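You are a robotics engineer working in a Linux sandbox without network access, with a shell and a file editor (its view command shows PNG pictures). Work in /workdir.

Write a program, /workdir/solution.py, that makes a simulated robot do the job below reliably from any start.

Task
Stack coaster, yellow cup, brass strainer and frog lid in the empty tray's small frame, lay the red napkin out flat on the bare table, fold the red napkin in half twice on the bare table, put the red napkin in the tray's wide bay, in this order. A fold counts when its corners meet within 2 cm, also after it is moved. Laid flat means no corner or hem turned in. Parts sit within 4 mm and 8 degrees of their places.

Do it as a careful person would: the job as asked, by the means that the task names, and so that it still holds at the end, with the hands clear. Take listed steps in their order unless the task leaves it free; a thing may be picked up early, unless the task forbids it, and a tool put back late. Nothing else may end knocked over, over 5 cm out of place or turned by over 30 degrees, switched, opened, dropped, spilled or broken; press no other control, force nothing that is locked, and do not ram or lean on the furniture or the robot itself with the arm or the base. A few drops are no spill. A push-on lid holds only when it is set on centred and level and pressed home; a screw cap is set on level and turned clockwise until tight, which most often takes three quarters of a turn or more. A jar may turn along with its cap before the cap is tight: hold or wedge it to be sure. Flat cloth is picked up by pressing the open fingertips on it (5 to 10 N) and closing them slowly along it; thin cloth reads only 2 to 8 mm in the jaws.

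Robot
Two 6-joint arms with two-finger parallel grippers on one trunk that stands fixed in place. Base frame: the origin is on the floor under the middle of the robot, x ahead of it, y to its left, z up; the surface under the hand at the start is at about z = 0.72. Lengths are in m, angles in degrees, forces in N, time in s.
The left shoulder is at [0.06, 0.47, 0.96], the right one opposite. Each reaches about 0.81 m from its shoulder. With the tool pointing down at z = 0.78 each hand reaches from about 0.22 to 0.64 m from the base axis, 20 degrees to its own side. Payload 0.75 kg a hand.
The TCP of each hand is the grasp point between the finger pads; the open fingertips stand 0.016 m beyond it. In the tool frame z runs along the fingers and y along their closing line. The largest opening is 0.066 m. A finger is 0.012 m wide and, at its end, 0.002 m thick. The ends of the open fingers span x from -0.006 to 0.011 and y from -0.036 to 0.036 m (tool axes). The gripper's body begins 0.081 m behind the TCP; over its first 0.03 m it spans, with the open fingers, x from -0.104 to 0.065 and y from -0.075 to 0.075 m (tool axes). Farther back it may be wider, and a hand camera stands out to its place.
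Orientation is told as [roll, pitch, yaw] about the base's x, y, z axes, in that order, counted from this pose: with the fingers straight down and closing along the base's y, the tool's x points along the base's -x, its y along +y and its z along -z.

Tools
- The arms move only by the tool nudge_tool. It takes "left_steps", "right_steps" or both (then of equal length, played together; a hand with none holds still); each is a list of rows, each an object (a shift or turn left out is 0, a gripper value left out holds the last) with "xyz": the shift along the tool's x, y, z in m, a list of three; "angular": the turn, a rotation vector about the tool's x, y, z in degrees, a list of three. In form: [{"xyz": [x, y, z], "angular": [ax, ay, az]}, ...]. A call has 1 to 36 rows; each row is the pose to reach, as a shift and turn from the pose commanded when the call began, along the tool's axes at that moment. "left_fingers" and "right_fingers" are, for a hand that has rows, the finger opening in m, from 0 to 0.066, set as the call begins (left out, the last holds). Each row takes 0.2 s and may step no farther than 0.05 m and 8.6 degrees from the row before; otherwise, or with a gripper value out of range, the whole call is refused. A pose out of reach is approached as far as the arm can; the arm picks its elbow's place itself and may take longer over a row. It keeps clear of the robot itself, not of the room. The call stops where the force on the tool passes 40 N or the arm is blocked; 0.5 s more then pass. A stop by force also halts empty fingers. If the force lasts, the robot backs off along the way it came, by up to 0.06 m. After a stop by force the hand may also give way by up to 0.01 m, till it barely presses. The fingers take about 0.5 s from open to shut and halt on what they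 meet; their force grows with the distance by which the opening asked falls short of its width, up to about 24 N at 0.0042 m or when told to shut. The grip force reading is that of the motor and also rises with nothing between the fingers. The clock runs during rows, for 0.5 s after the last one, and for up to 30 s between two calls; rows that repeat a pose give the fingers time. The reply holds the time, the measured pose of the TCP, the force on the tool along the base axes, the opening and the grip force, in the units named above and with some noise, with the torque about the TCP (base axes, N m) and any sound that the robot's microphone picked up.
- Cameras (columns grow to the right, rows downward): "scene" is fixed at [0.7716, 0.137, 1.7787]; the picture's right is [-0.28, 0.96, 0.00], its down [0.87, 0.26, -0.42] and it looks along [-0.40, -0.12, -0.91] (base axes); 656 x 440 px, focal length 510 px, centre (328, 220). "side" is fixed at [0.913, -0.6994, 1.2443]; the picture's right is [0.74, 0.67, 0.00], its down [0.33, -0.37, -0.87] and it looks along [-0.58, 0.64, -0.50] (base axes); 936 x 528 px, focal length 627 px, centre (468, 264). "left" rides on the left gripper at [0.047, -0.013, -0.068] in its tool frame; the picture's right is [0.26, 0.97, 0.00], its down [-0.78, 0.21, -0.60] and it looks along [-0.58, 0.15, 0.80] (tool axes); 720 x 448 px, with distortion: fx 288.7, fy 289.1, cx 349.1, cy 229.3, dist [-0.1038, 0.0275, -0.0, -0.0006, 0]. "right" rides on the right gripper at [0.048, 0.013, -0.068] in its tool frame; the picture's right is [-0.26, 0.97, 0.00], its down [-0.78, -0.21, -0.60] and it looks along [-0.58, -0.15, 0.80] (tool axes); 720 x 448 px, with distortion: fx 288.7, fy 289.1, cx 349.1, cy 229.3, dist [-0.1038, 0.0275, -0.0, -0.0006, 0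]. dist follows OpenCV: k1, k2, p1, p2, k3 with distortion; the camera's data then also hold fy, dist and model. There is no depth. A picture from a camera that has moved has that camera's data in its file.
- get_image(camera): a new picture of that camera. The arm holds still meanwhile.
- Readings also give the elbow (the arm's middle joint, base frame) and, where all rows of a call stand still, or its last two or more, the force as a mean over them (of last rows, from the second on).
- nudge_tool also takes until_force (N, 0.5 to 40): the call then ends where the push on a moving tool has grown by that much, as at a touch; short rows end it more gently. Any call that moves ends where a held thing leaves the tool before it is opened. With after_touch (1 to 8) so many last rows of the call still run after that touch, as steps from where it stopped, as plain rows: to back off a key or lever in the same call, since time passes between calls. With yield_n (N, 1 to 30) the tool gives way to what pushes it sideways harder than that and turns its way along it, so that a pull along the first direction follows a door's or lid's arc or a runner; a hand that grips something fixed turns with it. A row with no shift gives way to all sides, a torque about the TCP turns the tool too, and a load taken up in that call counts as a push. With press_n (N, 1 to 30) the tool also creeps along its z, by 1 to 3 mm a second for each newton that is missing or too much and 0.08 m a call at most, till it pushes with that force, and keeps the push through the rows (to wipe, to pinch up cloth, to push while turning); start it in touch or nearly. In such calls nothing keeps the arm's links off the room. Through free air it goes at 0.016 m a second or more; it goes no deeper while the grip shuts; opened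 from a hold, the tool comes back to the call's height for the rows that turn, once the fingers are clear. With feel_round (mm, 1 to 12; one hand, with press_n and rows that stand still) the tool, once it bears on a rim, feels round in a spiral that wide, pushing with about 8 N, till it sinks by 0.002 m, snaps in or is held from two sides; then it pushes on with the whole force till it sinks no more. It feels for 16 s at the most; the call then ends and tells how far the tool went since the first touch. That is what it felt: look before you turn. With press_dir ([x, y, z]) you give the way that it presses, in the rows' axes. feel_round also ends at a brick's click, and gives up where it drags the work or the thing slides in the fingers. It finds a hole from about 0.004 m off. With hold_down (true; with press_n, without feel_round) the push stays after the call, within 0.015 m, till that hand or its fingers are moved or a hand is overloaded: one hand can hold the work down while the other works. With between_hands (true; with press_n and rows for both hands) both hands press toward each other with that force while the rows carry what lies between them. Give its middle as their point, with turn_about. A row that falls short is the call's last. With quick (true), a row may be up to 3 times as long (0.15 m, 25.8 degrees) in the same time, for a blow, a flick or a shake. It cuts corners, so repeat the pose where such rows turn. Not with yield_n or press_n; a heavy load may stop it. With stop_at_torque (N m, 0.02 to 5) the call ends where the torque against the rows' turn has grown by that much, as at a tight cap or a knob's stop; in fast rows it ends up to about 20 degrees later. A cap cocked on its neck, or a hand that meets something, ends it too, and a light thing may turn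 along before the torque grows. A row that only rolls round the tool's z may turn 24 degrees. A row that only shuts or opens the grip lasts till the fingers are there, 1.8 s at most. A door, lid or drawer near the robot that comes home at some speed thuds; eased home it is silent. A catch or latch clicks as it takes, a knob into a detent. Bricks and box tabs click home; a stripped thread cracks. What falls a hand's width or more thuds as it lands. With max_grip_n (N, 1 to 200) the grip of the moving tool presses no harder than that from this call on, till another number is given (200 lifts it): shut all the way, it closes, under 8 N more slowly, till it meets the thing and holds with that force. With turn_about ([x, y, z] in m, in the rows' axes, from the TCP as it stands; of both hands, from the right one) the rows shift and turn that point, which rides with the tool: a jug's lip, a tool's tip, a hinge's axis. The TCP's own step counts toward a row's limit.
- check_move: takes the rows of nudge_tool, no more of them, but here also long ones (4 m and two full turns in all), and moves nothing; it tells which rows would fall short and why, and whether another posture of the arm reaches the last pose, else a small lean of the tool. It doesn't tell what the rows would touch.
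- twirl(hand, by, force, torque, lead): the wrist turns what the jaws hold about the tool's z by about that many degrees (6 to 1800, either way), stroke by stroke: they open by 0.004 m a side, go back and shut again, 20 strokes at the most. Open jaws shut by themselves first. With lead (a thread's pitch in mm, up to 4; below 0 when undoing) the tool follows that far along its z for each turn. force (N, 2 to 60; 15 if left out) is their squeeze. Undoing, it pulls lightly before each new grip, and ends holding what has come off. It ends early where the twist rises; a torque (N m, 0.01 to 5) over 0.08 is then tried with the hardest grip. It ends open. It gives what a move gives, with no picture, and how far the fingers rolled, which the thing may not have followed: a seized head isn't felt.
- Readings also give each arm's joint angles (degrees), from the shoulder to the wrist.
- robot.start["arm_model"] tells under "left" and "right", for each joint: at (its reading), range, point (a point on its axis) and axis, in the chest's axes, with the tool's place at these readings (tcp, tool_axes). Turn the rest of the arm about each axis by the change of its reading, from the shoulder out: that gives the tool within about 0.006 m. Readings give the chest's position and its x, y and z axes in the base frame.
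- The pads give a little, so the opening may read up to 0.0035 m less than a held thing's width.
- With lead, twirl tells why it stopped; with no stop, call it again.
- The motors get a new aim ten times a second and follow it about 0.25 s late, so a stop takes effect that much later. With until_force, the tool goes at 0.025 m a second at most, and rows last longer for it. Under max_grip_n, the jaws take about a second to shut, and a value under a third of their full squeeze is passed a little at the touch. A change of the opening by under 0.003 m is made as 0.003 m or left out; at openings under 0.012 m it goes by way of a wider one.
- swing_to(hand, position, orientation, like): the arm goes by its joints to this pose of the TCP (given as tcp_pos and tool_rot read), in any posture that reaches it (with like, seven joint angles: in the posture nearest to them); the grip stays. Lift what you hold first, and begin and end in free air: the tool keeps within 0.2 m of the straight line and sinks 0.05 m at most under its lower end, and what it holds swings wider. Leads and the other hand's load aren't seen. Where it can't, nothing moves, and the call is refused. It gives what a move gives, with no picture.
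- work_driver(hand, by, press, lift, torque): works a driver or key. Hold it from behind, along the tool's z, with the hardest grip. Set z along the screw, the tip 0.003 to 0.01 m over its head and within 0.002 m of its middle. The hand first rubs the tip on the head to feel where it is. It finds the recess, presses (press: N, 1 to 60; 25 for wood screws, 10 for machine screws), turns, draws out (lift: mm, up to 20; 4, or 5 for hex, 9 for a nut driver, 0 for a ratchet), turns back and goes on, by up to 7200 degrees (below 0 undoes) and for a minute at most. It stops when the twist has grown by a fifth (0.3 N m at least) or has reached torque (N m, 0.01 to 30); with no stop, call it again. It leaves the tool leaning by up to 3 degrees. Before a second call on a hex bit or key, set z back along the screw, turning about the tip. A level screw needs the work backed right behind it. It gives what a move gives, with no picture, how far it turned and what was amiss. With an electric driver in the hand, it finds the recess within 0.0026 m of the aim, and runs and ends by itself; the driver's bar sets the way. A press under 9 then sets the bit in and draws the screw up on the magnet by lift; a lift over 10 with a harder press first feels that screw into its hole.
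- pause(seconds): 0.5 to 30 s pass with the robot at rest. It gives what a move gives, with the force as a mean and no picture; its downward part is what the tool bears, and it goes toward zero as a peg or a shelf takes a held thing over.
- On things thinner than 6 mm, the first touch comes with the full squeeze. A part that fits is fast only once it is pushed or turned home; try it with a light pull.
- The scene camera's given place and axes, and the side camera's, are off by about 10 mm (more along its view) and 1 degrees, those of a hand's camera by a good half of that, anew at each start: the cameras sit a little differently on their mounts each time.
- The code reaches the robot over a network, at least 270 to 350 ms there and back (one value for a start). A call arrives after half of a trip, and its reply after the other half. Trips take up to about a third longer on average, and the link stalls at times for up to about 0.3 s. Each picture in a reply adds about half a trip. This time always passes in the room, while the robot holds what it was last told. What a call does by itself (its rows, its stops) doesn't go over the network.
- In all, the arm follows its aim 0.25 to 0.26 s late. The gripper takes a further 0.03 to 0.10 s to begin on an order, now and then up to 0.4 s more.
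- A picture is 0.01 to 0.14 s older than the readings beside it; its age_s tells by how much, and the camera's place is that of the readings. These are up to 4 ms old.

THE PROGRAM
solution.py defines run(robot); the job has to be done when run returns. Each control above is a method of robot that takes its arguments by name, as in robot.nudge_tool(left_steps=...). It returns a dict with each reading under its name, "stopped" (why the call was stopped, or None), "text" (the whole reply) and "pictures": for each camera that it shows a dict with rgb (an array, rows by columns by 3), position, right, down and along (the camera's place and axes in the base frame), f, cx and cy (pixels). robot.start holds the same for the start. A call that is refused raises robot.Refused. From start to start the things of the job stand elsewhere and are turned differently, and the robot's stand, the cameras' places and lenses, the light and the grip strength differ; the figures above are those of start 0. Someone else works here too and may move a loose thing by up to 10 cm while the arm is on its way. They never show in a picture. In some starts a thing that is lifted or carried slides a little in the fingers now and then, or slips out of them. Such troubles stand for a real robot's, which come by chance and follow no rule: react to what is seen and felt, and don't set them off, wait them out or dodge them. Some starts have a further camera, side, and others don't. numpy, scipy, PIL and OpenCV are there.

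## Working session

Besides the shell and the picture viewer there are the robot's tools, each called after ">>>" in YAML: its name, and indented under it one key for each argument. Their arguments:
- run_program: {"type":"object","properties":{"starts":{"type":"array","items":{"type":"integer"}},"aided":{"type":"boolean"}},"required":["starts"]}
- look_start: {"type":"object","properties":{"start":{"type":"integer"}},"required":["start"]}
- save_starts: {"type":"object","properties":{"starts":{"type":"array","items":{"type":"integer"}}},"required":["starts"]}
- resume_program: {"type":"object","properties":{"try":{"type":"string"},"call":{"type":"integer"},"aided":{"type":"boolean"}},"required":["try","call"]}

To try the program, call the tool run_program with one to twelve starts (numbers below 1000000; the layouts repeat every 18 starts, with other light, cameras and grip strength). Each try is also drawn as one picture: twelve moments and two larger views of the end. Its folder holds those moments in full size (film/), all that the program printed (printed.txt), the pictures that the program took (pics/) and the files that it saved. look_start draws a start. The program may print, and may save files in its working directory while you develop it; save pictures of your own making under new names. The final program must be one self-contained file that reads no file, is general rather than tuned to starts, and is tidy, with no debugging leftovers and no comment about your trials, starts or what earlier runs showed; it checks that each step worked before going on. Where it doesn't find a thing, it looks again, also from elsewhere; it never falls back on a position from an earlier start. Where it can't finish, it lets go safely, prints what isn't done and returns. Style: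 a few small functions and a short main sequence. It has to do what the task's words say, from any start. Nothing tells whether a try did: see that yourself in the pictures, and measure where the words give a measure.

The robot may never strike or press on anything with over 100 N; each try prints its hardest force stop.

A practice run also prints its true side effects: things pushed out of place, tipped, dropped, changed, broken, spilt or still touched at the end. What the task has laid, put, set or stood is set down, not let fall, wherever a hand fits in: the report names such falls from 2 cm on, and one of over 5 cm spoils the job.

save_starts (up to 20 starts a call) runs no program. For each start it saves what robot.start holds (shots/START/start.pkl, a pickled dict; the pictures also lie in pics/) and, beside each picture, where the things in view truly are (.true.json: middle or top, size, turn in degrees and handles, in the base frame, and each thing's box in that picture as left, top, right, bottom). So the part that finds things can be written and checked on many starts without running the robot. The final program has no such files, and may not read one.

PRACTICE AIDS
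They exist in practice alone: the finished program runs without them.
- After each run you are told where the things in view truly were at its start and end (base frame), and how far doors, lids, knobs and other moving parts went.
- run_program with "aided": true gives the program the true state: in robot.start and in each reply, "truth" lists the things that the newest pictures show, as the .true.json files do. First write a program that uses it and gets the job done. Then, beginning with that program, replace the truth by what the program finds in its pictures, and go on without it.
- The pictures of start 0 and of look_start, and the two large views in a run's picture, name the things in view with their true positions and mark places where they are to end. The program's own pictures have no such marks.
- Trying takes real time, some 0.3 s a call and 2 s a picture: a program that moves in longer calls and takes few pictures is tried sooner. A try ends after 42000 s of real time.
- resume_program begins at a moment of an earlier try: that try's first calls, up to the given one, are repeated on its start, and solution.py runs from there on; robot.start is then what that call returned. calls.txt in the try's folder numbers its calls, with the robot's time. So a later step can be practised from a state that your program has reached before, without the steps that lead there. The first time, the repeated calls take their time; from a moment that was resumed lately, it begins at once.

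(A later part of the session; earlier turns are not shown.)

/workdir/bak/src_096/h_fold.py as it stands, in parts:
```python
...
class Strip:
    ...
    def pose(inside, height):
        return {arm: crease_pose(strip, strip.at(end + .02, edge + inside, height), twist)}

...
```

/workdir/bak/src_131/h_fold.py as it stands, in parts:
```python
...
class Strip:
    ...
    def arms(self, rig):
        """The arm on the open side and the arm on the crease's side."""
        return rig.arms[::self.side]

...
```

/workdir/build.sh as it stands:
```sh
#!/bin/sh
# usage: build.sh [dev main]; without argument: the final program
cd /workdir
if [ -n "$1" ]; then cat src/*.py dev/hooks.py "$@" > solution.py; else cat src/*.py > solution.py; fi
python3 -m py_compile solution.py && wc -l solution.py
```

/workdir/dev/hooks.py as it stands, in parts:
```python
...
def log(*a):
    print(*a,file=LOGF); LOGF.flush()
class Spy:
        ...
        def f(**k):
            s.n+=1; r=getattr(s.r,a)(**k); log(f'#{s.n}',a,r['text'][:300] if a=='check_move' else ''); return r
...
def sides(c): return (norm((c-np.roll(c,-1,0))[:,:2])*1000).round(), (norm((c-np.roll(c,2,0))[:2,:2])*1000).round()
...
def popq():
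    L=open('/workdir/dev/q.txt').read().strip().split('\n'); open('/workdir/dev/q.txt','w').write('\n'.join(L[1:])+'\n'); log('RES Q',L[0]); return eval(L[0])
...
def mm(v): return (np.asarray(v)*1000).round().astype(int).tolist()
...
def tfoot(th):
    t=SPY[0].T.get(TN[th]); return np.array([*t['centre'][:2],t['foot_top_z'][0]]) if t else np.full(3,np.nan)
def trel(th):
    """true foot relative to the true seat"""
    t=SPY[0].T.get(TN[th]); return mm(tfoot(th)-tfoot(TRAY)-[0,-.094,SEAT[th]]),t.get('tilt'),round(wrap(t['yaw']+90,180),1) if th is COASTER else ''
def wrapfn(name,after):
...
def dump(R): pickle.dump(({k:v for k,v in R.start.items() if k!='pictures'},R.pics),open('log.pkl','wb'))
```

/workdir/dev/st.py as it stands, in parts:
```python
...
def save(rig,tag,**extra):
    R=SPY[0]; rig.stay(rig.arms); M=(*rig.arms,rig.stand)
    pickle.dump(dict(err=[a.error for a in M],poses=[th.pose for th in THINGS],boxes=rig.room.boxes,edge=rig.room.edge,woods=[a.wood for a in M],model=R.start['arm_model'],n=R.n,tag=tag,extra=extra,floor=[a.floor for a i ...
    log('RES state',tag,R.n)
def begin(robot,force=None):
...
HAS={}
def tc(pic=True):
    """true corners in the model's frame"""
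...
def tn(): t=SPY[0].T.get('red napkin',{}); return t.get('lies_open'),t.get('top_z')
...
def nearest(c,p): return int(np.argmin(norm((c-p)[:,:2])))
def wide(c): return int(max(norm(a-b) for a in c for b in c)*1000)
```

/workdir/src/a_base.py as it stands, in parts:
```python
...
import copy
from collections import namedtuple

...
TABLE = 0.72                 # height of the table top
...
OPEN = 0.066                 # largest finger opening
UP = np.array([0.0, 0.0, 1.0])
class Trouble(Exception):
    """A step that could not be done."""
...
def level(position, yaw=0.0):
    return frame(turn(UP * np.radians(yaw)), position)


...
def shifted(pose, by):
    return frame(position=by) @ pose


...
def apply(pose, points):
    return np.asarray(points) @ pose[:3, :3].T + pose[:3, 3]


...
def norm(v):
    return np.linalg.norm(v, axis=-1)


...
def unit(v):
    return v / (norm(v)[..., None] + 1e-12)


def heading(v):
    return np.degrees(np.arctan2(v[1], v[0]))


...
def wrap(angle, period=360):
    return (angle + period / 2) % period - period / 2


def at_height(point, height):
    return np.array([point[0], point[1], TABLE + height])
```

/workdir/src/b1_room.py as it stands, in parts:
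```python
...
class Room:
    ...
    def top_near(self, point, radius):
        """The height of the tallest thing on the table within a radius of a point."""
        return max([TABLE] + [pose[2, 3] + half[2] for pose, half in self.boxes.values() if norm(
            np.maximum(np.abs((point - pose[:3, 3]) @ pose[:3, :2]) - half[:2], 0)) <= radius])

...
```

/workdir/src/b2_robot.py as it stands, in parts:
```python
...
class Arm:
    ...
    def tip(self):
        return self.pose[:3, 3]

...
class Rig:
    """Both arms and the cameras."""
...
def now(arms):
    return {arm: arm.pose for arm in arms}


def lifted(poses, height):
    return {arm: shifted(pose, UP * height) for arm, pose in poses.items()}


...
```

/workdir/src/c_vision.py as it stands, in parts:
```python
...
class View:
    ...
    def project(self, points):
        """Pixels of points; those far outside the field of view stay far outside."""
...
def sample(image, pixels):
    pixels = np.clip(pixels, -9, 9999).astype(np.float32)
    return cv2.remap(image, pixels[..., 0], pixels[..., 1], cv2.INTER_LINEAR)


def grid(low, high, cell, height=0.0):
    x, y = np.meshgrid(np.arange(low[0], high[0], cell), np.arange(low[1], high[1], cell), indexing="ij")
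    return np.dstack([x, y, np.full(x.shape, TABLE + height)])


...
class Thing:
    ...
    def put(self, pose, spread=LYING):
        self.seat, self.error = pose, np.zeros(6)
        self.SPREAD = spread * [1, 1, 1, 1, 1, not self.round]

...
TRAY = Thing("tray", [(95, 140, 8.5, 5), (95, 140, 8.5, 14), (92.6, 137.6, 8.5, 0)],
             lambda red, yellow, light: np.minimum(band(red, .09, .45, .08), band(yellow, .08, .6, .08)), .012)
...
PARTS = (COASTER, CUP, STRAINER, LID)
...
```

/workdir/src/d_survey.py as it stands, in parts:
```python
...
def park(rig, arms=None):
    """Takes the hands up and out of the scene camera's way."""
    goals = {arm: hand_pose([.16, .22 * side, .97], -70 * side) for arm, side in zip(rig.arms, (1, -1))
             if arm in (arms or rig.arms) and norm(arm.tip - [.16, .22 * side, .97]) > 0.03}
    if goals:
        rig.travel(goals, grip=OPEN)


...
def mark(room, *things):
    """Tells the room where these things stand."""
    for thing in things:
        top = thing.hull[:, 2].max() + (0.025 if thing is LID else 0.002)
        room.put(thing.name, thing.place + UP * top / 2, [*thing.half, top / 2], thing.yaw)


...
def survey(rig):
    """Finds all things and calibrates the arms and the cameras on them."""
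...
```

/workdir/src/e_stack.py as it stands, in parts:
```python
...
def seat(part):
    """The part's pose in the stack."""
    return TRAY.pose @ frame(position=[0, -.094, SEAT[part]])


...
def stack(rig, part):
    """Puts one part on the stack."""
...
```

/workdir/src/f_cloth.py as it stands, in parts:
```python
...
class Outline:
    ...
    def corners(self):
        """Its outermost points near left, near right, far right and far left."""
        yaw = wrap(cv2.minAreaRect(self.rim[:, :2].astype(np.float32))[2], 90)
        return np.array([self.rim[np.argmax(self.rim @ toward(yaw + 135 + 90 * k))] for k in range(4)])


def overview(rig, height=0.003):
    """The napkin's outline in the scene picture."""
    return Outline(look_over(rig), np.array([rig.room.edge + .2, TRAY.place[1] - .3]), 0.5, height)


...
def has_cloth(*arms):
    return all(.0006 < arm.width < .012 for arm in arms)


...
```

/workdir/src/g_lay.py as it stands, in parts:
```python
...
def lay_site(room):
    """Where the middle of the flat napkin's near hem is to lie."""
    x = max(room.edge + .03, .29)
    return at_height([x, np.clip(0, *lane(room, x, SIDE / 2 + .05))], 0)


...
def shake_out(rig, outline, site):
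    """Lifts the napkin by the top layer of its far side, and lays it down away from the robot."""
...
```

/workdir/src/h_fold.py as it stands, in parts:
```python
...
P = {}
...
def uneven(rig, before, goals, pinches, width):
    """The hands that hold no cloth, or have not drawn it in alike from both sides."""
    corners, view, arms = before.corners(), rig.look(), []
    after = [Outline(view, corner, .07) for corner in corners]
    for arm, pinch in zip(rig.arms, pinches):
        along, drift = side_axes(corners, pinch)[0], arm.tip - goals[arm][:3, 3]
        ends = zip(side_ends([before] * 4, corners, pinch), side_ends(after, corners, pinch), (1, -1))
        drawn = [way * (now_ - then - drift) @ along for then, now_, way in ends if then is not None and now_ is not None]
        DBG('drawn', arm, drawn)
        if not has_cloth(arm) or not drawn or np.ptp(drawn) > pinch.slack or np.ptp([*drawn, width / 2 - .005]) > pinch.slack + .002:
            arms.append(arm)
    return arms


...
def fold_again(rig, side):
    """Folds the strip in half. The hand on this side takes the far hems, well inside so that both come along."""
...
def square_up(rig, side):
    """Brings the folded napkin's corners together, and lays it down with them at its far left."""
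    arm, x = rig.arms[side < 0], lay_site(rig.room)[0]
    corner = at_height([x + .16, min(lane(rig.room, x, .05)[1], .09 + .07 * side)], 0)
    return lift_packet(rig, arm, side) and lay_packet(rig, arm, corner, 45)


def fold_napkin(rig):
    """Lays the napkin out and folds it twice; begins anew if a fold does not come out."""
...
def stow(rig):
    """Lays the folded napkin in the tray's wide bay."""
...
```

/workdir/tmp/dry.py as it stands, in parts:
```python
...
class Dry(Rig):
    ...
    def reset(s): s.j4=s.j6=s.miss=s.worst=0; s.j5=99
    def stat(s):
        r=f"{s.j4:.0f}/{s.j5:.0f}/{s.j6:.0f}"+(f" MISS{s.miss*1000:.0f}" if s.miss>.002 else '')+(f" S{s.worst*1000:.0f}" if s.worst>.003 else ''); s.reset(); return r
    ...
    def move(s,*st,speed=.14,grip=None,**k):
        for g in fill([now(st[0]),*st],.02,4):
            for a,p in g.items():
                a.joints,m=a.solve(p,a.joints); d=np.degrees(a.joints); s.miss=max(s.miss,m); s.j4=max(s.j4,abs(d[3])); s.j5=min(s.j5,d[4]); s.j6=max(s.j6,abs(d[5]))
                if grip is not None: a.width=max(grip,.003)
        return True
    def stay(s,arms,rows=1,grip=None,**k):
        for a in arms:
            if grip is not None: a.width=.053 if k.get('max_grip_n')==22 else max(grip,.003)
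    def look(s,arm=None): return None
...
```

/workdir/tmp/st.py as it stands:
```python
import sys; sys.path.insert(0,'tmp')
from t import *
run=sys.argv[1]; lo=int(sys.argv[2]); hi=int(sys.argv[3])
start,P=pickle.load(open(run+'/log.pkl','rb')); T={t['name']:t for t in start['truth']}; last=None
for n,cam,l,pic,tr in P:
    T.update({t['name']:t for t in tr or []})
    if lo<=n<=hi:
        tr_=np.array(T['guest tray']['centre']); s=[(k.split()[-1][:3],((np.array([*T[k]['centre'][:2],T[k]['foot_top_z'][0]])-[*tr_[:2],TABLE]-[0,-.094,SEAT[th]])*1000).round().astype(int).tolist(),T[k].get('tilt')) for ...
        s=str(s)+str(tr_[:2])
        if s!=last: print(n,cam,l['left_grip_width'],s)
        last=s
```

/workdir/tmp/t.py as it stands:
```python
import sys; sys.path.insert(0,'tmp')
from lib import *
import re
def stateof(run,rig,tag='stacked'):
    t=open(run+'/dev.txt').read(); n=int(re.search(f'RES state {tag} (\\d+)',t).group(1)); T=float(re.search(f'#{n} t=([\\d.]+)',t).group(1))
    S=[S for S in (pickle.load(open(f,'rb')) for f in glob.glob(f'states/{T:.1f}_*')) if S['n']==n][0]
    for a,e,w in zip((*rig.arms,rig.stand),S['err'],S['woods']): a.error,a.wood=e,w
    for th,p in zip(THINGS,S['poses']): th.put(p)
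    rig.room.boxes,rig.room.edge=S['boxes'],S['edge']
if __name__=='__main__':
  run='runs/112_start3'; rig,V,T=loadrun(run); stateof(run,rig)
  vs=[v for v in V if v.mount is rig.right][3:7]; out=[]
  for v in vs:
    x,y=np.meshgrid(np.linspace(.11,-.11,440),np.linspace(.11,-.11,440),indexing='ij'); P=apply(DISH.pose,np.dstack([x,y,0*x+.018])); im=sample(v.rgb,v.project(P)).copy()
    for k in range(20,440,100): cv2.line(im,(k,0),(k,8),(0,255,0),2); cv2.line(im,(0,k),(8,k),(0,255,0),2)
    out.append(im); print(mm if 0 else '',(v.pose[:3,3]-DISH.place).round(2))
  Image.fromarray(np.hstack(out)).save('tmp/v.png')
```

```bash
cd /workdir && python3 - <<'E'
p='src/h_fold.py'; s=open(p).read()
s=s.replace('''        if not has_cloth(arm) or not drawn or np.ptp(drawn) > pinch.slack or np.ptp([*drawn, width / 2 - .005]) > pinch.slack + .002:
            arms.append(arm)''','''        even = drawn and np.ptp(drawn) < pinch.slack and abs(np.mean(drawn) + .004 - width / 2) < .0065
        arms += [] if even and has_cloth(arm) else [arm]''')
open(p,'w').write(s)
E
cat > src/i_main.py <<'E'


# ---------------------------------------------------------------- the job

def withdraw(rig):
    """Sets down whatever the hands still hold, and takes them clear."""
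    for arm in rig.arms:
        if .0006 < arm.width < .059:
            floor = rig.room.top_near(arm.tip, .03) + .003
            rig.move({arm: shifted(arm.pose, UP * min(0, floor - arm.tip[2]))}, speed=0.04, free=False, until_force=10)
            rig.stay([arm], grip=OPEN)
            rig.move(lifted(now([arm]), .06), speed=0.06)
    park(rig)


def run(robot):
    rig = Rig(robot)
    steps = {"find the things": survey,
             **{f"stack the {part.name}": partial(stack, part=part) for part in PARTS},
             "lay out and fold the napkin": fold_napkin,
             "put the napkin in the tray": stow}
    try:
        for name in list(steps):
            steps[name](rig)
            del steps[name]
    except Trouble as trouble:
        print(f"Not done: {'; '.join(steps)}. Reason: {trouble}.")
        with suppress(Trouble):
            withdraw(rig)
E
sed -i 's/^from collections import namedtuple$/from collections import namedtuple\nfrom contextlib import suppress\nfrom functools import partial/' src/a_base.py
cat > dev/log2.py <<'E'
def h_draw(r,rig,o,site): c=tc(); log('RES heap',mm(c-site),tn())
wrapfn('draw_out',h_draw)
def h_shake(r,rig,o,site): c=tc(); log('RES shake',mm(c-site),tn()); top(look_over(rig),c.mean(0),r=.22)
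wrapfn('shake_out',h_shake)
def h_far(r,rig,o): log('RES  far',[(a.side[0],mm(g[:2,3]),show(g)) for a,g in r.items()])
wrapfn('far_grips',h_far)
def h_near(r,rig,o): c=tc(False); log('RES  near',r and [(nearest(c,t[0]),mm([min(norm((c-t[0])[:,:2]))])) for t in r])
wrapfn('near_hem',h_near)
def rectof(o):
    (_,wh,a)=cv2.minAreaRect(o.rim[:,:2].astype(np.float32)); c=o.corners(); return mm(sorted(wh)),round(wrap(a,90)),round(o.area/wh[0]/wh[1],2),mm(norm(c-np.roll(c,1,0)))
_lo=look_over
def look_over(rig): HAS['view']=_lo(rig); return HAS['view']
def h_over(r,rig,h=None):
    HAS['ol']=r; log('RES  overview',round(r.area,4),*rectof(r),tn())
wrapfn('overview',h_over)
def h_close(r,rig,corners,w):
    c=tc(False); log('RES  close',r and [(a.side[0],nearest(c,t[0]),mm(t[0]-c[nearest(c,t[0])]),round(t[1])) for a,t in r.items()])
wrapfn('close_ups',h_close)
def h_sweep(r,rig,goals,w):
    c=tc(); c=c[HAS['o1']] if w>.06 else c
    log('RES  sweep',r,[(a.side[0],a.width,show(g),mm(a.tip-g[:3,3]),[mm((p-a.tip)@a.pose[:3,:3]) for p in c if norm(p-a.tip)<.05]) for a,g in goals.items()])
wrapfn('sweep',h_sweep)
def h_spread(r,rig,site): c=tc(); log('RES  spread',sides(c),tn())
wrapfn('spread',h_spread)
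def h_trail(r,rig,site): log('RES  trails',r)
wrapfn('trails_flat',h_trail)
def sv(t,**X):
    save(HAS['rig'],t,o1=HAS.get('o1'),**X)
    if P.get('stop')==t: raise Trouble('stop')
def h_lay(r,rig):
    r=HAS['ol'].corners(); c=tc(False); o=[nearest(c,p) for p in r]; HAS['o1']=[o[k] for k in (0,3,1,2)]; c=c[o]
    log('RES laid',o,mm(norm(c-np.roll(c,1,0))),mm(norm(c-np.roll(c,2,0))[:2]),mm(c[:,2]-TABLE),tn()); shot()
TOPS=[]
def top(view,mid,h=.003,r=.16):
    x,y=np.meshgrid(np.arange(r,-r,-r/150),np.arange(r,-r,-r/150),indexing='ij'); pts=np.dstack([x+mid[0],y+mid[1],0*x+TABLE+h])
    im=sample(view.rgb,view.project(pts)).copy(); TOPS.append(im); cv2.imwrite(f'top{len(TOPS):02d}.png',im[...,::-1])
def shot(): top(HAS['view'],HAS['ol'].middle)
def mtilt(a): return round(float(np.degrees(np.arcsin(a.pose[2,1]))),1)
def DBG(n,*a):
    rig=HAS['rig']
    if n=='before':
        goals,w=a; ax=unit(goals[rig.left][:3,1]*[1,1,0]); HAS['ax']=ax=ax*np.sign(ax[0]+ax[1]); c=HAS['c0']=tc(); L,R_=rig.arms; HAS['tl']={x:[mtilt(x)] for x in rig.arms}
        HAS['own']=own=(L,L,R_,R_) if abs(ax[0])>.7 else [max(rig.arms,key=lambda x:goals[x][0,3])]*4; log('RES  before',mm([(c[i]-goals[x][:3,3])@ax for i,x in zip(HAS['o1'],own)]))
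    if n=='stage':
        for x in rig.arms: HAS['tl'][x].append(mtilt(x))
        log('RES   st',[mm((x.tip-g[:3,3])@g[:3,:2]) for x,g in a[0].items()])
    if n=='land': log('RES   land',a[0].side[0],mm((a[0].tip-a[1][:3,3])@a[1][:3,:3]),mtilt(a[0]))
    if n=='drawn': log('RES  drawn',a[0].side[0],mm(a[1]))
    if n=='grips': log('RES  grips',a[0],mm([a[1],norm(a[2][0]-a[2][1])]))
    if n=='down': HAS['end']=a[0]; log('RES  down',a[0][:2].round(3),mm([norm(rig.left.tip-rig.right.tip)]),[show(x.pose) for x in rig.arms],[x.width for x in rig.arms])
def h_f1(r,rig):
    c=tc(); o=HAS['o1']; log('RES F1',r,'T-B left',mm(c[o[1]]-c[o[0]]),'right',mm(c[o[3]]-c[o[2]])); shot()
def h_pl(r,rig,goals,*_):
    c=tc(); ax=HAS['ax']; o=HAS['o1']; log('RES  tilts',*HAS['tl'].values())
    log('RES pinch',[round(a.width*1000,1) for a in rig.arms],'hand',mm([(a.tip-g[:3,3])@ax for a,g in goals.items()]),'moved',mm((c-HAS['c0'])[o]@ax),'now',mm([(c[i]-x.tip)@ax for i,x in zip(o,HAS['own'])]))
wrapfn('pinch_line',h_pl)
def dfz(c,out,side):
    q=((c[HAS['o1']]-at_height(c.mean(0),0))@level([0,0,0],out)[:3,:3]).T
    return f"3D {wide(c)} xy {wide(c*[1,1,0])} diag {mm(q[0])} fan {mm(q[1]*side)} z {mm(q[2])}"
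def h_f2(r,rig,side): log('RES F2',r,side,dfz(tc(),45*side,side)); shot()
def h_sq(r,rig,side): log('RES SQ',r,dfz(tc(),45,side)); shot()
def dg(c,o,yaw): return mm((c[HAS['o1']]-o)@level([0,0,0],yaw)[:3,:3])
def h_oc(r,rig,arm,g,out): c=tc(False); log('RES  corner',r is not None and (mm(r-g)[:2],dg(c,r,out)))
wrapfn('open_corner',h_oc)
def h_lift(r,rig,arm,side): c=tc(); log('RES  lifted',r,wide(c),arm.width,[mm((p-arm.tip)@arm.pose[:3,:3]) for p in c[HAS['o1']]])
wrapfn('lift_packet',h_lift)
def h_stow(r,rig):
    top(HAS['view'],apply(TRAY.pose,[0,.02,0]),.01); c=tc(); t=SPY[0].T['red napkin']; g=(TRAY.place-tfoot(TRAY))*[1,1,0]; bay=apply(TRAY.pose,[0,.044,0])
    b=(np.array(t['corners'])+g-bay)[:,:2]; log('RES STOW',dfz(c,-45,1),'box',mm(b.min(0)),mm(b.max(0)),tn())
wrapfn('stow',h_stow)
def staged(name,hook,tag):
    wrapfn(name,hook); f=globals()[name]
    def g(rig,*a):
        r=f(rig,*a)
        if r is None or r: sv(tag,args=a)
        return r
    globals()[name]=g
staged('lay_out',h_lay,'laid'); staged('fold_once',h_f1,'t1'); staged('fold_again',h_f2,'t2'); staged('square_up',h_sq,'sq')
E
cat > dev/x21.py <<'E'
def variant(robot):
    r=np.random.default_rng(int(robot.start['pictures']['scene']['rgb'].sum())); return {k:v[int(r.integers(len(v)))] for k,v in VAR.items()}
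def run(robot):
    P.update(popq() if robot.start['t']>1 else variant(robot)); log('RES P',P)
    R,rig,tag,X=begin(robot,P.get('force')); HAS.update(rig=rig,o1=X.get('o1'))
    try:
        if tag is None:
            survey(rig)
            for p in PARTS: stack(rig,p)
            park(rig); rig.look(); log('RES final',[trel(p)[:2] for p in PARTS]); sv('stacked'); tag='stacked'
        if P.get('shake'): shake_out(rig,overview(rig),lay_site(rig.room)); tag='stacked'
        if tag=='t1':
            side=1 if overview(rig).middle[1]>0 else -1; X['args']=(side,); tag='t2' if fold_again(rig,side) else 'stacked'
        if tag=='t2': tag='sq' if square_up(rig,*X.get('args',(X.get('side'),))) else 'stacked'
        if tag!='sq': fold_napkin(rig)
        stow(rig)
    except Trouble as e: log('RES Trouble',e); tc()
    except Exception: log('RES Error',traceback.format_exc()[-600:])
    dump(R)
E
echo "VAR=dict(y1=[.045,.045,-.045],iron=[0,1],tries=[2])" > dev/var.py
cat > tmp/dry2.py <<'E'
import sys; sys.path.insert(0,'tmp')
from dry import *
import lib
G=[]
def DBG(n,*a):
    if n=='grips': G.append(f"{a[0]}{a[1]*1000:.0f}")
    if n=='down':
        ends.append(a[0]); G.append(' '.join(show(x.pose) for x in r.arms)+str(a[0][:2].round(2)))
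        FO.C=a[0]+(np.array([[-.012,.135,0],[-.012,-.135,0],[.122,-.135,0],[.122,.135,0]]) if norm(FO.C[0]-FO.C[3])>.2 else np.array([[-.012,.07,0],[-.012,-.07,0],[.122,-.07,0],[.122,.07,0]]))
def show(P):
    z=P[:3,2]; return f"hd{wrap(heading(P[:3,1])-90):.0f} t{np.degrees(np.arccos(min(1,-z[2]))):.0f}>{heading(z):.0f}"
lib.DBG=DBG
class FO(Outline):
    def __init__(s,view,mid,half,h=0):
        C=FO.C; s.rim=np.vstack([np.linspace(a,b,int(norm(a-b)*1000),endpoint=False) for a,b in zip(C,np.roll(C,-1,0))]); s.real=np.ones(len(s.rim),bool); s.area=1; s.middle=C.mean(0)
        s.inner=grid(C.min(0)+.026,C.max(0)-.026,.007).reshape(-1,3)
lib.Outline=FO; lib.look_over=lambda rig:park(rig); lib.uneven=lambda *a:[]; lib.bear_down=lambda rig,s,f,grip=None:rig.stay(list(s),grip=grip)
_lp=lay_packet
def lp(rig,arm,corner,yaw): FO.C=at_height(corner,0)+np.array([[-.135,0,0],[-.135,-.135,0],[0,-.135,0],[0,0,0]]); G.append(str(corner[:2].round(2))); return _lp(rig,arm,corner,yaw)
lib.lay_packet=lp
ends=[]; lib.P.update(eval(os.environ.get('P','{}')))
for n in map(int,sys.argv[1:] or (0,2,3,5,6,9,10,12,16,17)):
    r=Dry(n); o=[]
    def step(name,f,*a):
        G.clear()
        if name[0]=='s' and name[1]=='h' and not os.environ.get('SH'): return
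        try: v=f(r,*a); o.append(name+' '+r.stat()+('' if v or v is None else ' FALSE')+' '+''.join(G)*bool(os.environ.get('G'))); return v
        except Trouble as e: o.append(name+' !!'+str(e)[:12]+r.stat()+''.join(G)); park(r)
    for p in PARTS: p.put(seat(p))
    mark(r.room,*PARTS); park(r); r.reset(); site=lay_site(r.room); FO.C=site+np.array([[-.012,.134,0],[-.012,-.134,0],[.256,-.134,0],[.256,.134,0]])
    step('sh0',shake_out,overview(r),site)
    step('f1',fold_once); step('sh1',shake_out,overview(r),site); side=1 if FO.C[:,1].mean()>0 else -1
    step('f2%+d'%side,fold_again,side); step('sh2',shake_out,overview(r),site); step('sq',square_up,side); step('stow',stow)
    print(n,' | '.join(o))
E
time SH=1 python3 tmp/dry2.py 2>&1 | tail -12
```

```text
0 sh0 7/41/43  | f1 83/18/65 S4  | sh1 7/52/43  | f2+1 55/18/162 S35  | sh2 8/35/46 S37  | sq 28/41/111  | stow 45/18/96 
2 sh0 8/30/30  | f1 68/18/68  | sh1 5/31/30  | f2+1 68/18/162 S67  | sh2 77/17/84 S9  | sq 67/20/101  | stow 36/26/90 
3 sh0 9/30/38  | f1 84/18/64  | sh1 6/37/38  | f2+1 36/18/162  | sh2 6/39/38 S37  | sq 29/45/106  | stow 47/20/90 
5 sh0 7/40/43  | f1 85/19/68  | sh1 7/50/43  | f2+1 36/18/162 S4  | sh2 7/45/45 S37  | sq 30/50/112  | stow 62/19/102 
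6 sh0 7/41/43  | f1 83/18/65 S21  | sh1 7/51/42  | f2-1 57/18/162 S24  | sh2 7/37/46 S37  | sq 6/32/98  | stow 49/18/116 
9 sh0 11/31/46  | f1 67/18/81  | sh1 7/37/46  | f2-1 34/18/162 S10  | sh2 !!no clear way11/45/43 S37 | sq 6/32/98  | stow 23/18/116 
10 sh0 11/32/46  | f1 67/18/82  | sh1 7/37/46  | f2-1 54/18/162 S8  | sh2 !!no clear way13/47/42 S37 | sq 8/32/98  | stow 23/18/116 
12 sh0 76/17/84  | f1 77/18/84  | sh1 77/16/84  | f2+1 69/19/162  | sh2 5/32/29 S10  | sq 27/38/101  | stow 39/28/90 
16 sh0 13/25/45  | f1 86/19/74 S24  | sh1 7/48/45  | f2-1 34/18/162 S21  | sh2 22/18/49 S37  | sq 17/23/99  | stow 33/18/116 
17 sh0 7/42/42  | f1 84/18/66 S17  | sh1 7/51/42  | f2+1 50/18/162 S29  | sh2 7/38/46 S37  | sq 30/44/112  | stow 60/19/93 
real	2m56.672s
user	2m54.238s
sys	0m0.352s
```

```bash
cd /workdir
V=1 SH=1 python3 tmp/dry2.py 9 2>&1 | tail -12 | cut -c1-260
```

```text
    9 10 [('arms21', 3), ('l:wedge', 1), ('r:roll', 0)] [([0.34, 0.002, 0.748], -89, 27, -50), ([0.34, -0.073, 0.743], -90, 22, 42)]
    7 10 [('l:lid18', 4), ('r:roll', 1), ('arms21', 0)] [([0.39, 0.01, 0.785], -93, 25, -69), ([0.39, -0.066, 0.781], -90, 27, 35)]
    8 10 [('r:roll', 8), ('l:lid19', 7), ('l:lid18', 3)] [([0.365, 0.01, 0.768], -98, 26, -52), ([0.365, -0.066, 0.761], -91, 26, 39)]
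    7 10 [('l:lid18', 5), ('r:roll', 2), ('l:lid19', 0)] [([0.39, 0.017, 0.785], -93, 26, -66), ([0.39, -0.059, 0.781], -90, 27, 34)]
    8 10 [('l:lid19', 10), ('r:roll', 8), ('l:lid18', 4)] [([0.365, 0.019, 0.769], -98, 26, -52), ([0.365, -0.059, 0.762], -91, 27, 40)]
    7 10 [('l:lid18', 6), ('r:roll', 2), ('l:wedge', 1)] [([0.389, 0.024, 0.786], -87, 32, -43), ([0.39, -0.052, 0.78], -92, 30, 40)]
    9 10 [('arms21', 5), ('r:roll', 1), ('r:wedge', 0)] [([0.339, 0.024, 0.748], -87, 26, -47), ([0.34, -0.052, 0.743], -91, 24, 45)]
    0 1 [('arms21', 37), ('arms6', 33), ('arms7', 28)] [([0.411, -0.01, 0.723], -43, 15, -43), ([0.411, -0.094, 0.723], 38, 0, 0)]
    0 14 [('arms6', 27), ('arms7', 15), ('l:span', 7)] [([0.223, -0.099, 1.001], -38, 22, -45), ([0.16, -0.22, 0.97], 70, 0, -179)]
    1 14 [('l:span', 19), ('arms23', 19), ('arms6', 18)] [([0.224, -0.098, 0.955], -33, 17, -24), ([0.16, -0.22, 0.97], 70, 0, -179)]
    13 14 [('l:span', 9), ('l:wedge', 5), ('r:lid29', 0)] [([0.541, -0.098, 0.747], -30, 60, -32), ([0.16, -0.22, 0.97], 70, 0, -179)]
9 sh0 11/31/46  | f1 67/18/81  | sh1 7/37/46  | f2-1 34/18/162 S10  | sh2 !!no clear way11/45/43 S37 | sq 6/32/98  | stow 23/18/116 
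```

```bash
cd /workdir && ls && wc -l src/* && cat build.sh && cat src/g_lay.py
```

```text
__pycache__
bak
build.sh
dev
lg.sh
pics
pin.sh
r.sh
res.sh
runs
shots
show.sh
solution.py
src
start0
states
tmp
v2.sh
v3.sh
v4.sh
  103 src/a_base.py
   90 src/b1_room.py
  255 src/b2_robot.py
  270 src/c_vision.py
  156 src/d_survey.py
  206 src/e_stack.py
  129 src/f_cloth.py
  160 src/g_lay.py
  296 src/h_fold.py
   29 src/i_main.py
 1694 total
#!/bin/sh
# usage: build.sh [dev main]; without argument: the final program
cd /workdir
if [ -n "$1" ]; then cat src/*.py dev/hooks.py "$@" > solution.py; else cat src/*.py > solution.py; fi
python3 -m py_compile solution.py && wc -l solution.py


# ---------------------------------------------------------------- laying the napkin out
# Corners that trail over the table come to lie flat. So the hands lay the napkin down toward the robot
# by its near corners; where those are not to be had, they first lay it down the other way round.

# Stations of a held hem on its way down: distance from the end, height, and lean of the hands.
LAY = [(.34, .245, 55), (.205, .21, 35), (.125, .16, 20), (.055, .08, 10), (.012, .025, 10)]


def lane(room, x, half):
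    """The lowest and highest y along which a thing of this half width can be drawn over bare table toward x."""
    free = [y for y in np.arange(DISH.place[1], TRAY.place[1], .005)
            if room.bare([at_height([x + ahead, y], 0) for ahead in np.arange(0, SIDE, .02)], 0.005)]
    if len(free) * .005 < SIDE:
        raise Trouble("there is no room on the table for the napkin")
    half = min(half, (free[-1] - free[0]) / 2)
    return free[0] + half, free[-1] - half


def lay_site(room):
    """Where the middle of the flat napkin's near hem is to lie."""
    x = max(room.edge + .03, .29)
    return at_height([x, np.clip(0, *lane(room, x, SIDE / 2 + .05))], 0)


def cheapest(rig, arm, options, width):
    """Of these poses, each with a cost, the best one that the arm can take. Or None."""
    over = rig.room.arm_strain(arm, np.array([pose for _, pose in options]), width)[1].max(1)
    best = np.argmin([cost for cost, _ in options] + 1e4 * np.maximum(over + .008, 0))
    return options[best][1] if over[best] < .003 else None


def pinch_wad(rig, arm, goal):
    """Presses the open fingertips on the cloth below them and shuts them."""
    rig.lower({arm: goal}, hover=.035, within=.002)
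    rig.press(arm, 6, 3)
    rig.press(arm, 6, 1, grip=0)
    return arm.width > .0006


def draw_out(rig, outline, site):
    """Draws the napkin low out of the dish and away from the robot, so that two corners trail flat behind."""
    arm, yaw = rig.right, DISH.yaw + 90
    wad = at_height(outline.middle + toward(yaw - 10) * .043, .008)
    goal = cheapest(rig, arm, [(abs(turn_) + lean, hand_pose(wad, yaw + turn_, lean))
                               for turn_ in range(-70, 71, 10) for lean in range(0, 41, 5)], .06)
    if goal is None:
        raise Trouble("cannot reach the napkin in the dish")
    rig.travel({arm: shifted(goal, UP * .07)}, grip=.06, max_grip_n=12)
    if still_there(DISH, rig.look(arm)) and pinch_wad(rig, arm, goal):
        far = min(site[0] + .17, .52)
        reach = arm.shoulder[1] + np.sqrt(.69 ** 2 - (far - arm.shoulder[0]) ** 2)
        y = min(TRAY.place[1] - .225, reach, max(DISH.place[1] + .31, site[0] - .31))
        start, bend, end = arm.tip, at_height([site[0] + .075, y], .065), at_height([far, y], .05)
        turned_by = heading(arm.pose[:3, 1]) - 90 - yaw
        way = [(at_height(start, .07), yaw), (at_height(.6 * start + .4 * bend, .08), 95), (bend - [0, .04, 0], 88),
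               (bend + [.025, -.01, 0], 70), (end, 50), (at_height(end, .015), 50)]
        rig.steer(*[{arm: hand_pose(tip, heading_ + turned_by, 10)} for tip, heading_ in way], speed=0.1, free=False)
    let_go(rig, [arm])


def far_grips(rig, outline):
    """Pinches near the napkin's two far corners, or one pinch where both hands do not fit or reach."""
    goals = {}
    for arm, side in zip(rig.arms, (1, -1)):
        goal = cheapest(rig, arm, [(lean / 2 - 1000 * point @ toward(55 * side),
                                    hand_pose(at_height(point, .003), heading(point - arm.shoulder) * .8, lean))
                                   for point in [outline.middle, *outline.inner] for lean in (0, 15, 30)], .04)
        if goal is not None and rig.ease([{**goals, arm: goal}], (0, 0, 0, 0), .04)[1] < .003:
            goals[arm] = goal
    if not goals:
        raise Trouble("cannot reach the napkin")
    return goals


def shake_out(rig, outline, site):
    """Lifts the napkin by the top layer of its far side, and lays it down away from the robot."""
    goals = far_grips(rig, outline)
    rig.travel(lifted(goals, .06), grip=.04, max_grip_n=200)
    held = [arm for arm, goal in goals.items() if pinch_wad(rig, arm, goal)]
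    if len(held) == len(goals):
        half = norm(held[0].tip - held[-1].tip) / 2
        way = [{arm: hand_pose(site + [SIDE - back, half * side, height], -30 * side, 10)
                for arm, side in zip(rig.arms, (1, -1)) if arm in held} for back, height, _ in [(.34, .32, 0), *LAY]]
        rig.steer(lifted(now(held), .05), speed=0.08)
        rig.steer(lifted(now(held), .2), way[0], give=(0.003, 15, 20, 15), free=False)
        rig.steer(*way[1:], give=(0.003, 15, 20, 15), speed=0.1, free=False)
    let_go(rig, list(goals))


def near_hem(rig, outline):
    """Two neighbouring corners on the near or right side that the left and the right hand can take. Or None."""
    tips = outline.tips(widest=112)
    pairs = [(left, right) for left, right in zip(tips, tips[1:] + tips[:1])
             if -140 < heading(right[0] - left[0]) < -10 and .12 < norm(right[0] - left[0]) < .3
             and rig.room.bare([left[0], right[0]], .012)
             and all(stance(rig, arm, *tip)[0] < NO_WAY for arm, tip in zip(rig.arms, (left, right)))]
    return max(pairs, key=lambda pair: pair[1][0] @ toward(-98), default=None)


def take_in_turn(rig, first, other):
    """Pinches a corner with the right hand, pulls a hem straight by it, and pinches the hem's other end."""
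    left, right = rig.arms
    if not pinch_corners(rig, {right: first}):
        return False
    way = heading(right.tip - other[0]) - P.get('swing', 0)
    goal = at_height(other[0] + toward(way) * max(norm(right.tip - other[0]), .235), P.get('lift', .05))
    rig.steer(lifted(now([right]), .035), {right: hand_pose(goal, way + 135, 10)}, speed=0.08)
    other = Outline(rig.look(), other[0], .16).tip_near(other[0], .1)
    return bool(other) and pinch_corners(rig, {left: (other[0], heading(right.tip - other[0]) + 45)}) and has_cloth(right)


def spread(rig, site):
    """Lifts the napkin by the two held corners and lays it down from its far hem to the site."""
    far = min(LAY[0][0], .67 - site[0])
    rig.steer(lifted(now(rig.arms), .04), speed=0.08)
    rig.steer(hem(rig, site, .08, .15, 10), hem(rig, site, .2, .31, 35), hem(rig, site, far + .005, .30, 55),
              give=(0.003, 15, 20, 15), free=False)
    rig.steer(*[hem(rig, site, min(ahead, far), height, lean) for ahead, height, lean in LAY],
              give=(0.002, 15, 20, 15), speed=0.1, free=False)
    rig.steer(hem(rig, site, .002, .006, 10), speed=0.06, free=False)


def trails_flat(rig, site):
    """Whether the napkin lies stretched out beyond the hands, with both far corners sharp."""
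    outline = Outline(rig.look(), site + [SIDE / 2, 0, 0], .22)
    far = [outline.tip_near(site + [.25, side * SIDE / 2, 0], .05, span=16, widest=115) for side in (1, -1)]
    return all(far) and norm(far[0][0] - far[1][0]) > .25 and all(
        norm(tip - arm.tip) > .236 for (tip, _), arm in zip(far, rig.arms))


def lies_flat(outline, site):
    """Whether the napkin lies flat at the site, with each of its corners sharp."""
    corners = outline.corners()
    sides, diagonals = (norm(corners - np.roll(corners, step, 0)) for step in (1, 2))
    return (all(outline.tip_near(corner, .008, span=16, widest=115) for corner in corners) and outline.area > .064
            and sides.min() > .24 and diagonals.min() > .355 and norm(corners[:2].mean(0) - site) < .05)


def lay_out(rig):
    """Lays the napkin out flat on the bare table."""
    tries = 0
    for attempt in range(10):
        outline, site = overview(rig), lay_site(rig.room)
        if lies_flat(outline, site):
            return
        pair = tries < 2 and near_hem(rig, outline)
        if norm((outline.middle - DISH.place)[:2]) < .06:
            draw_out(rig, overview(rig, .02), site)
        elif pair:
            for _ in range(3 * take_in_turn(rig, *pair[::-1])):
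                spread(rig, site)
                if not has_cloth(*rig.arms) or trails_flat(rig, site):
                    break
            let_go(rig, rig.arms)
        else:
            shake_out(rig, outline, site)
        tries = tries + 1 if pair else 0
    raise Trouble("the napkin does not lie flat")
```

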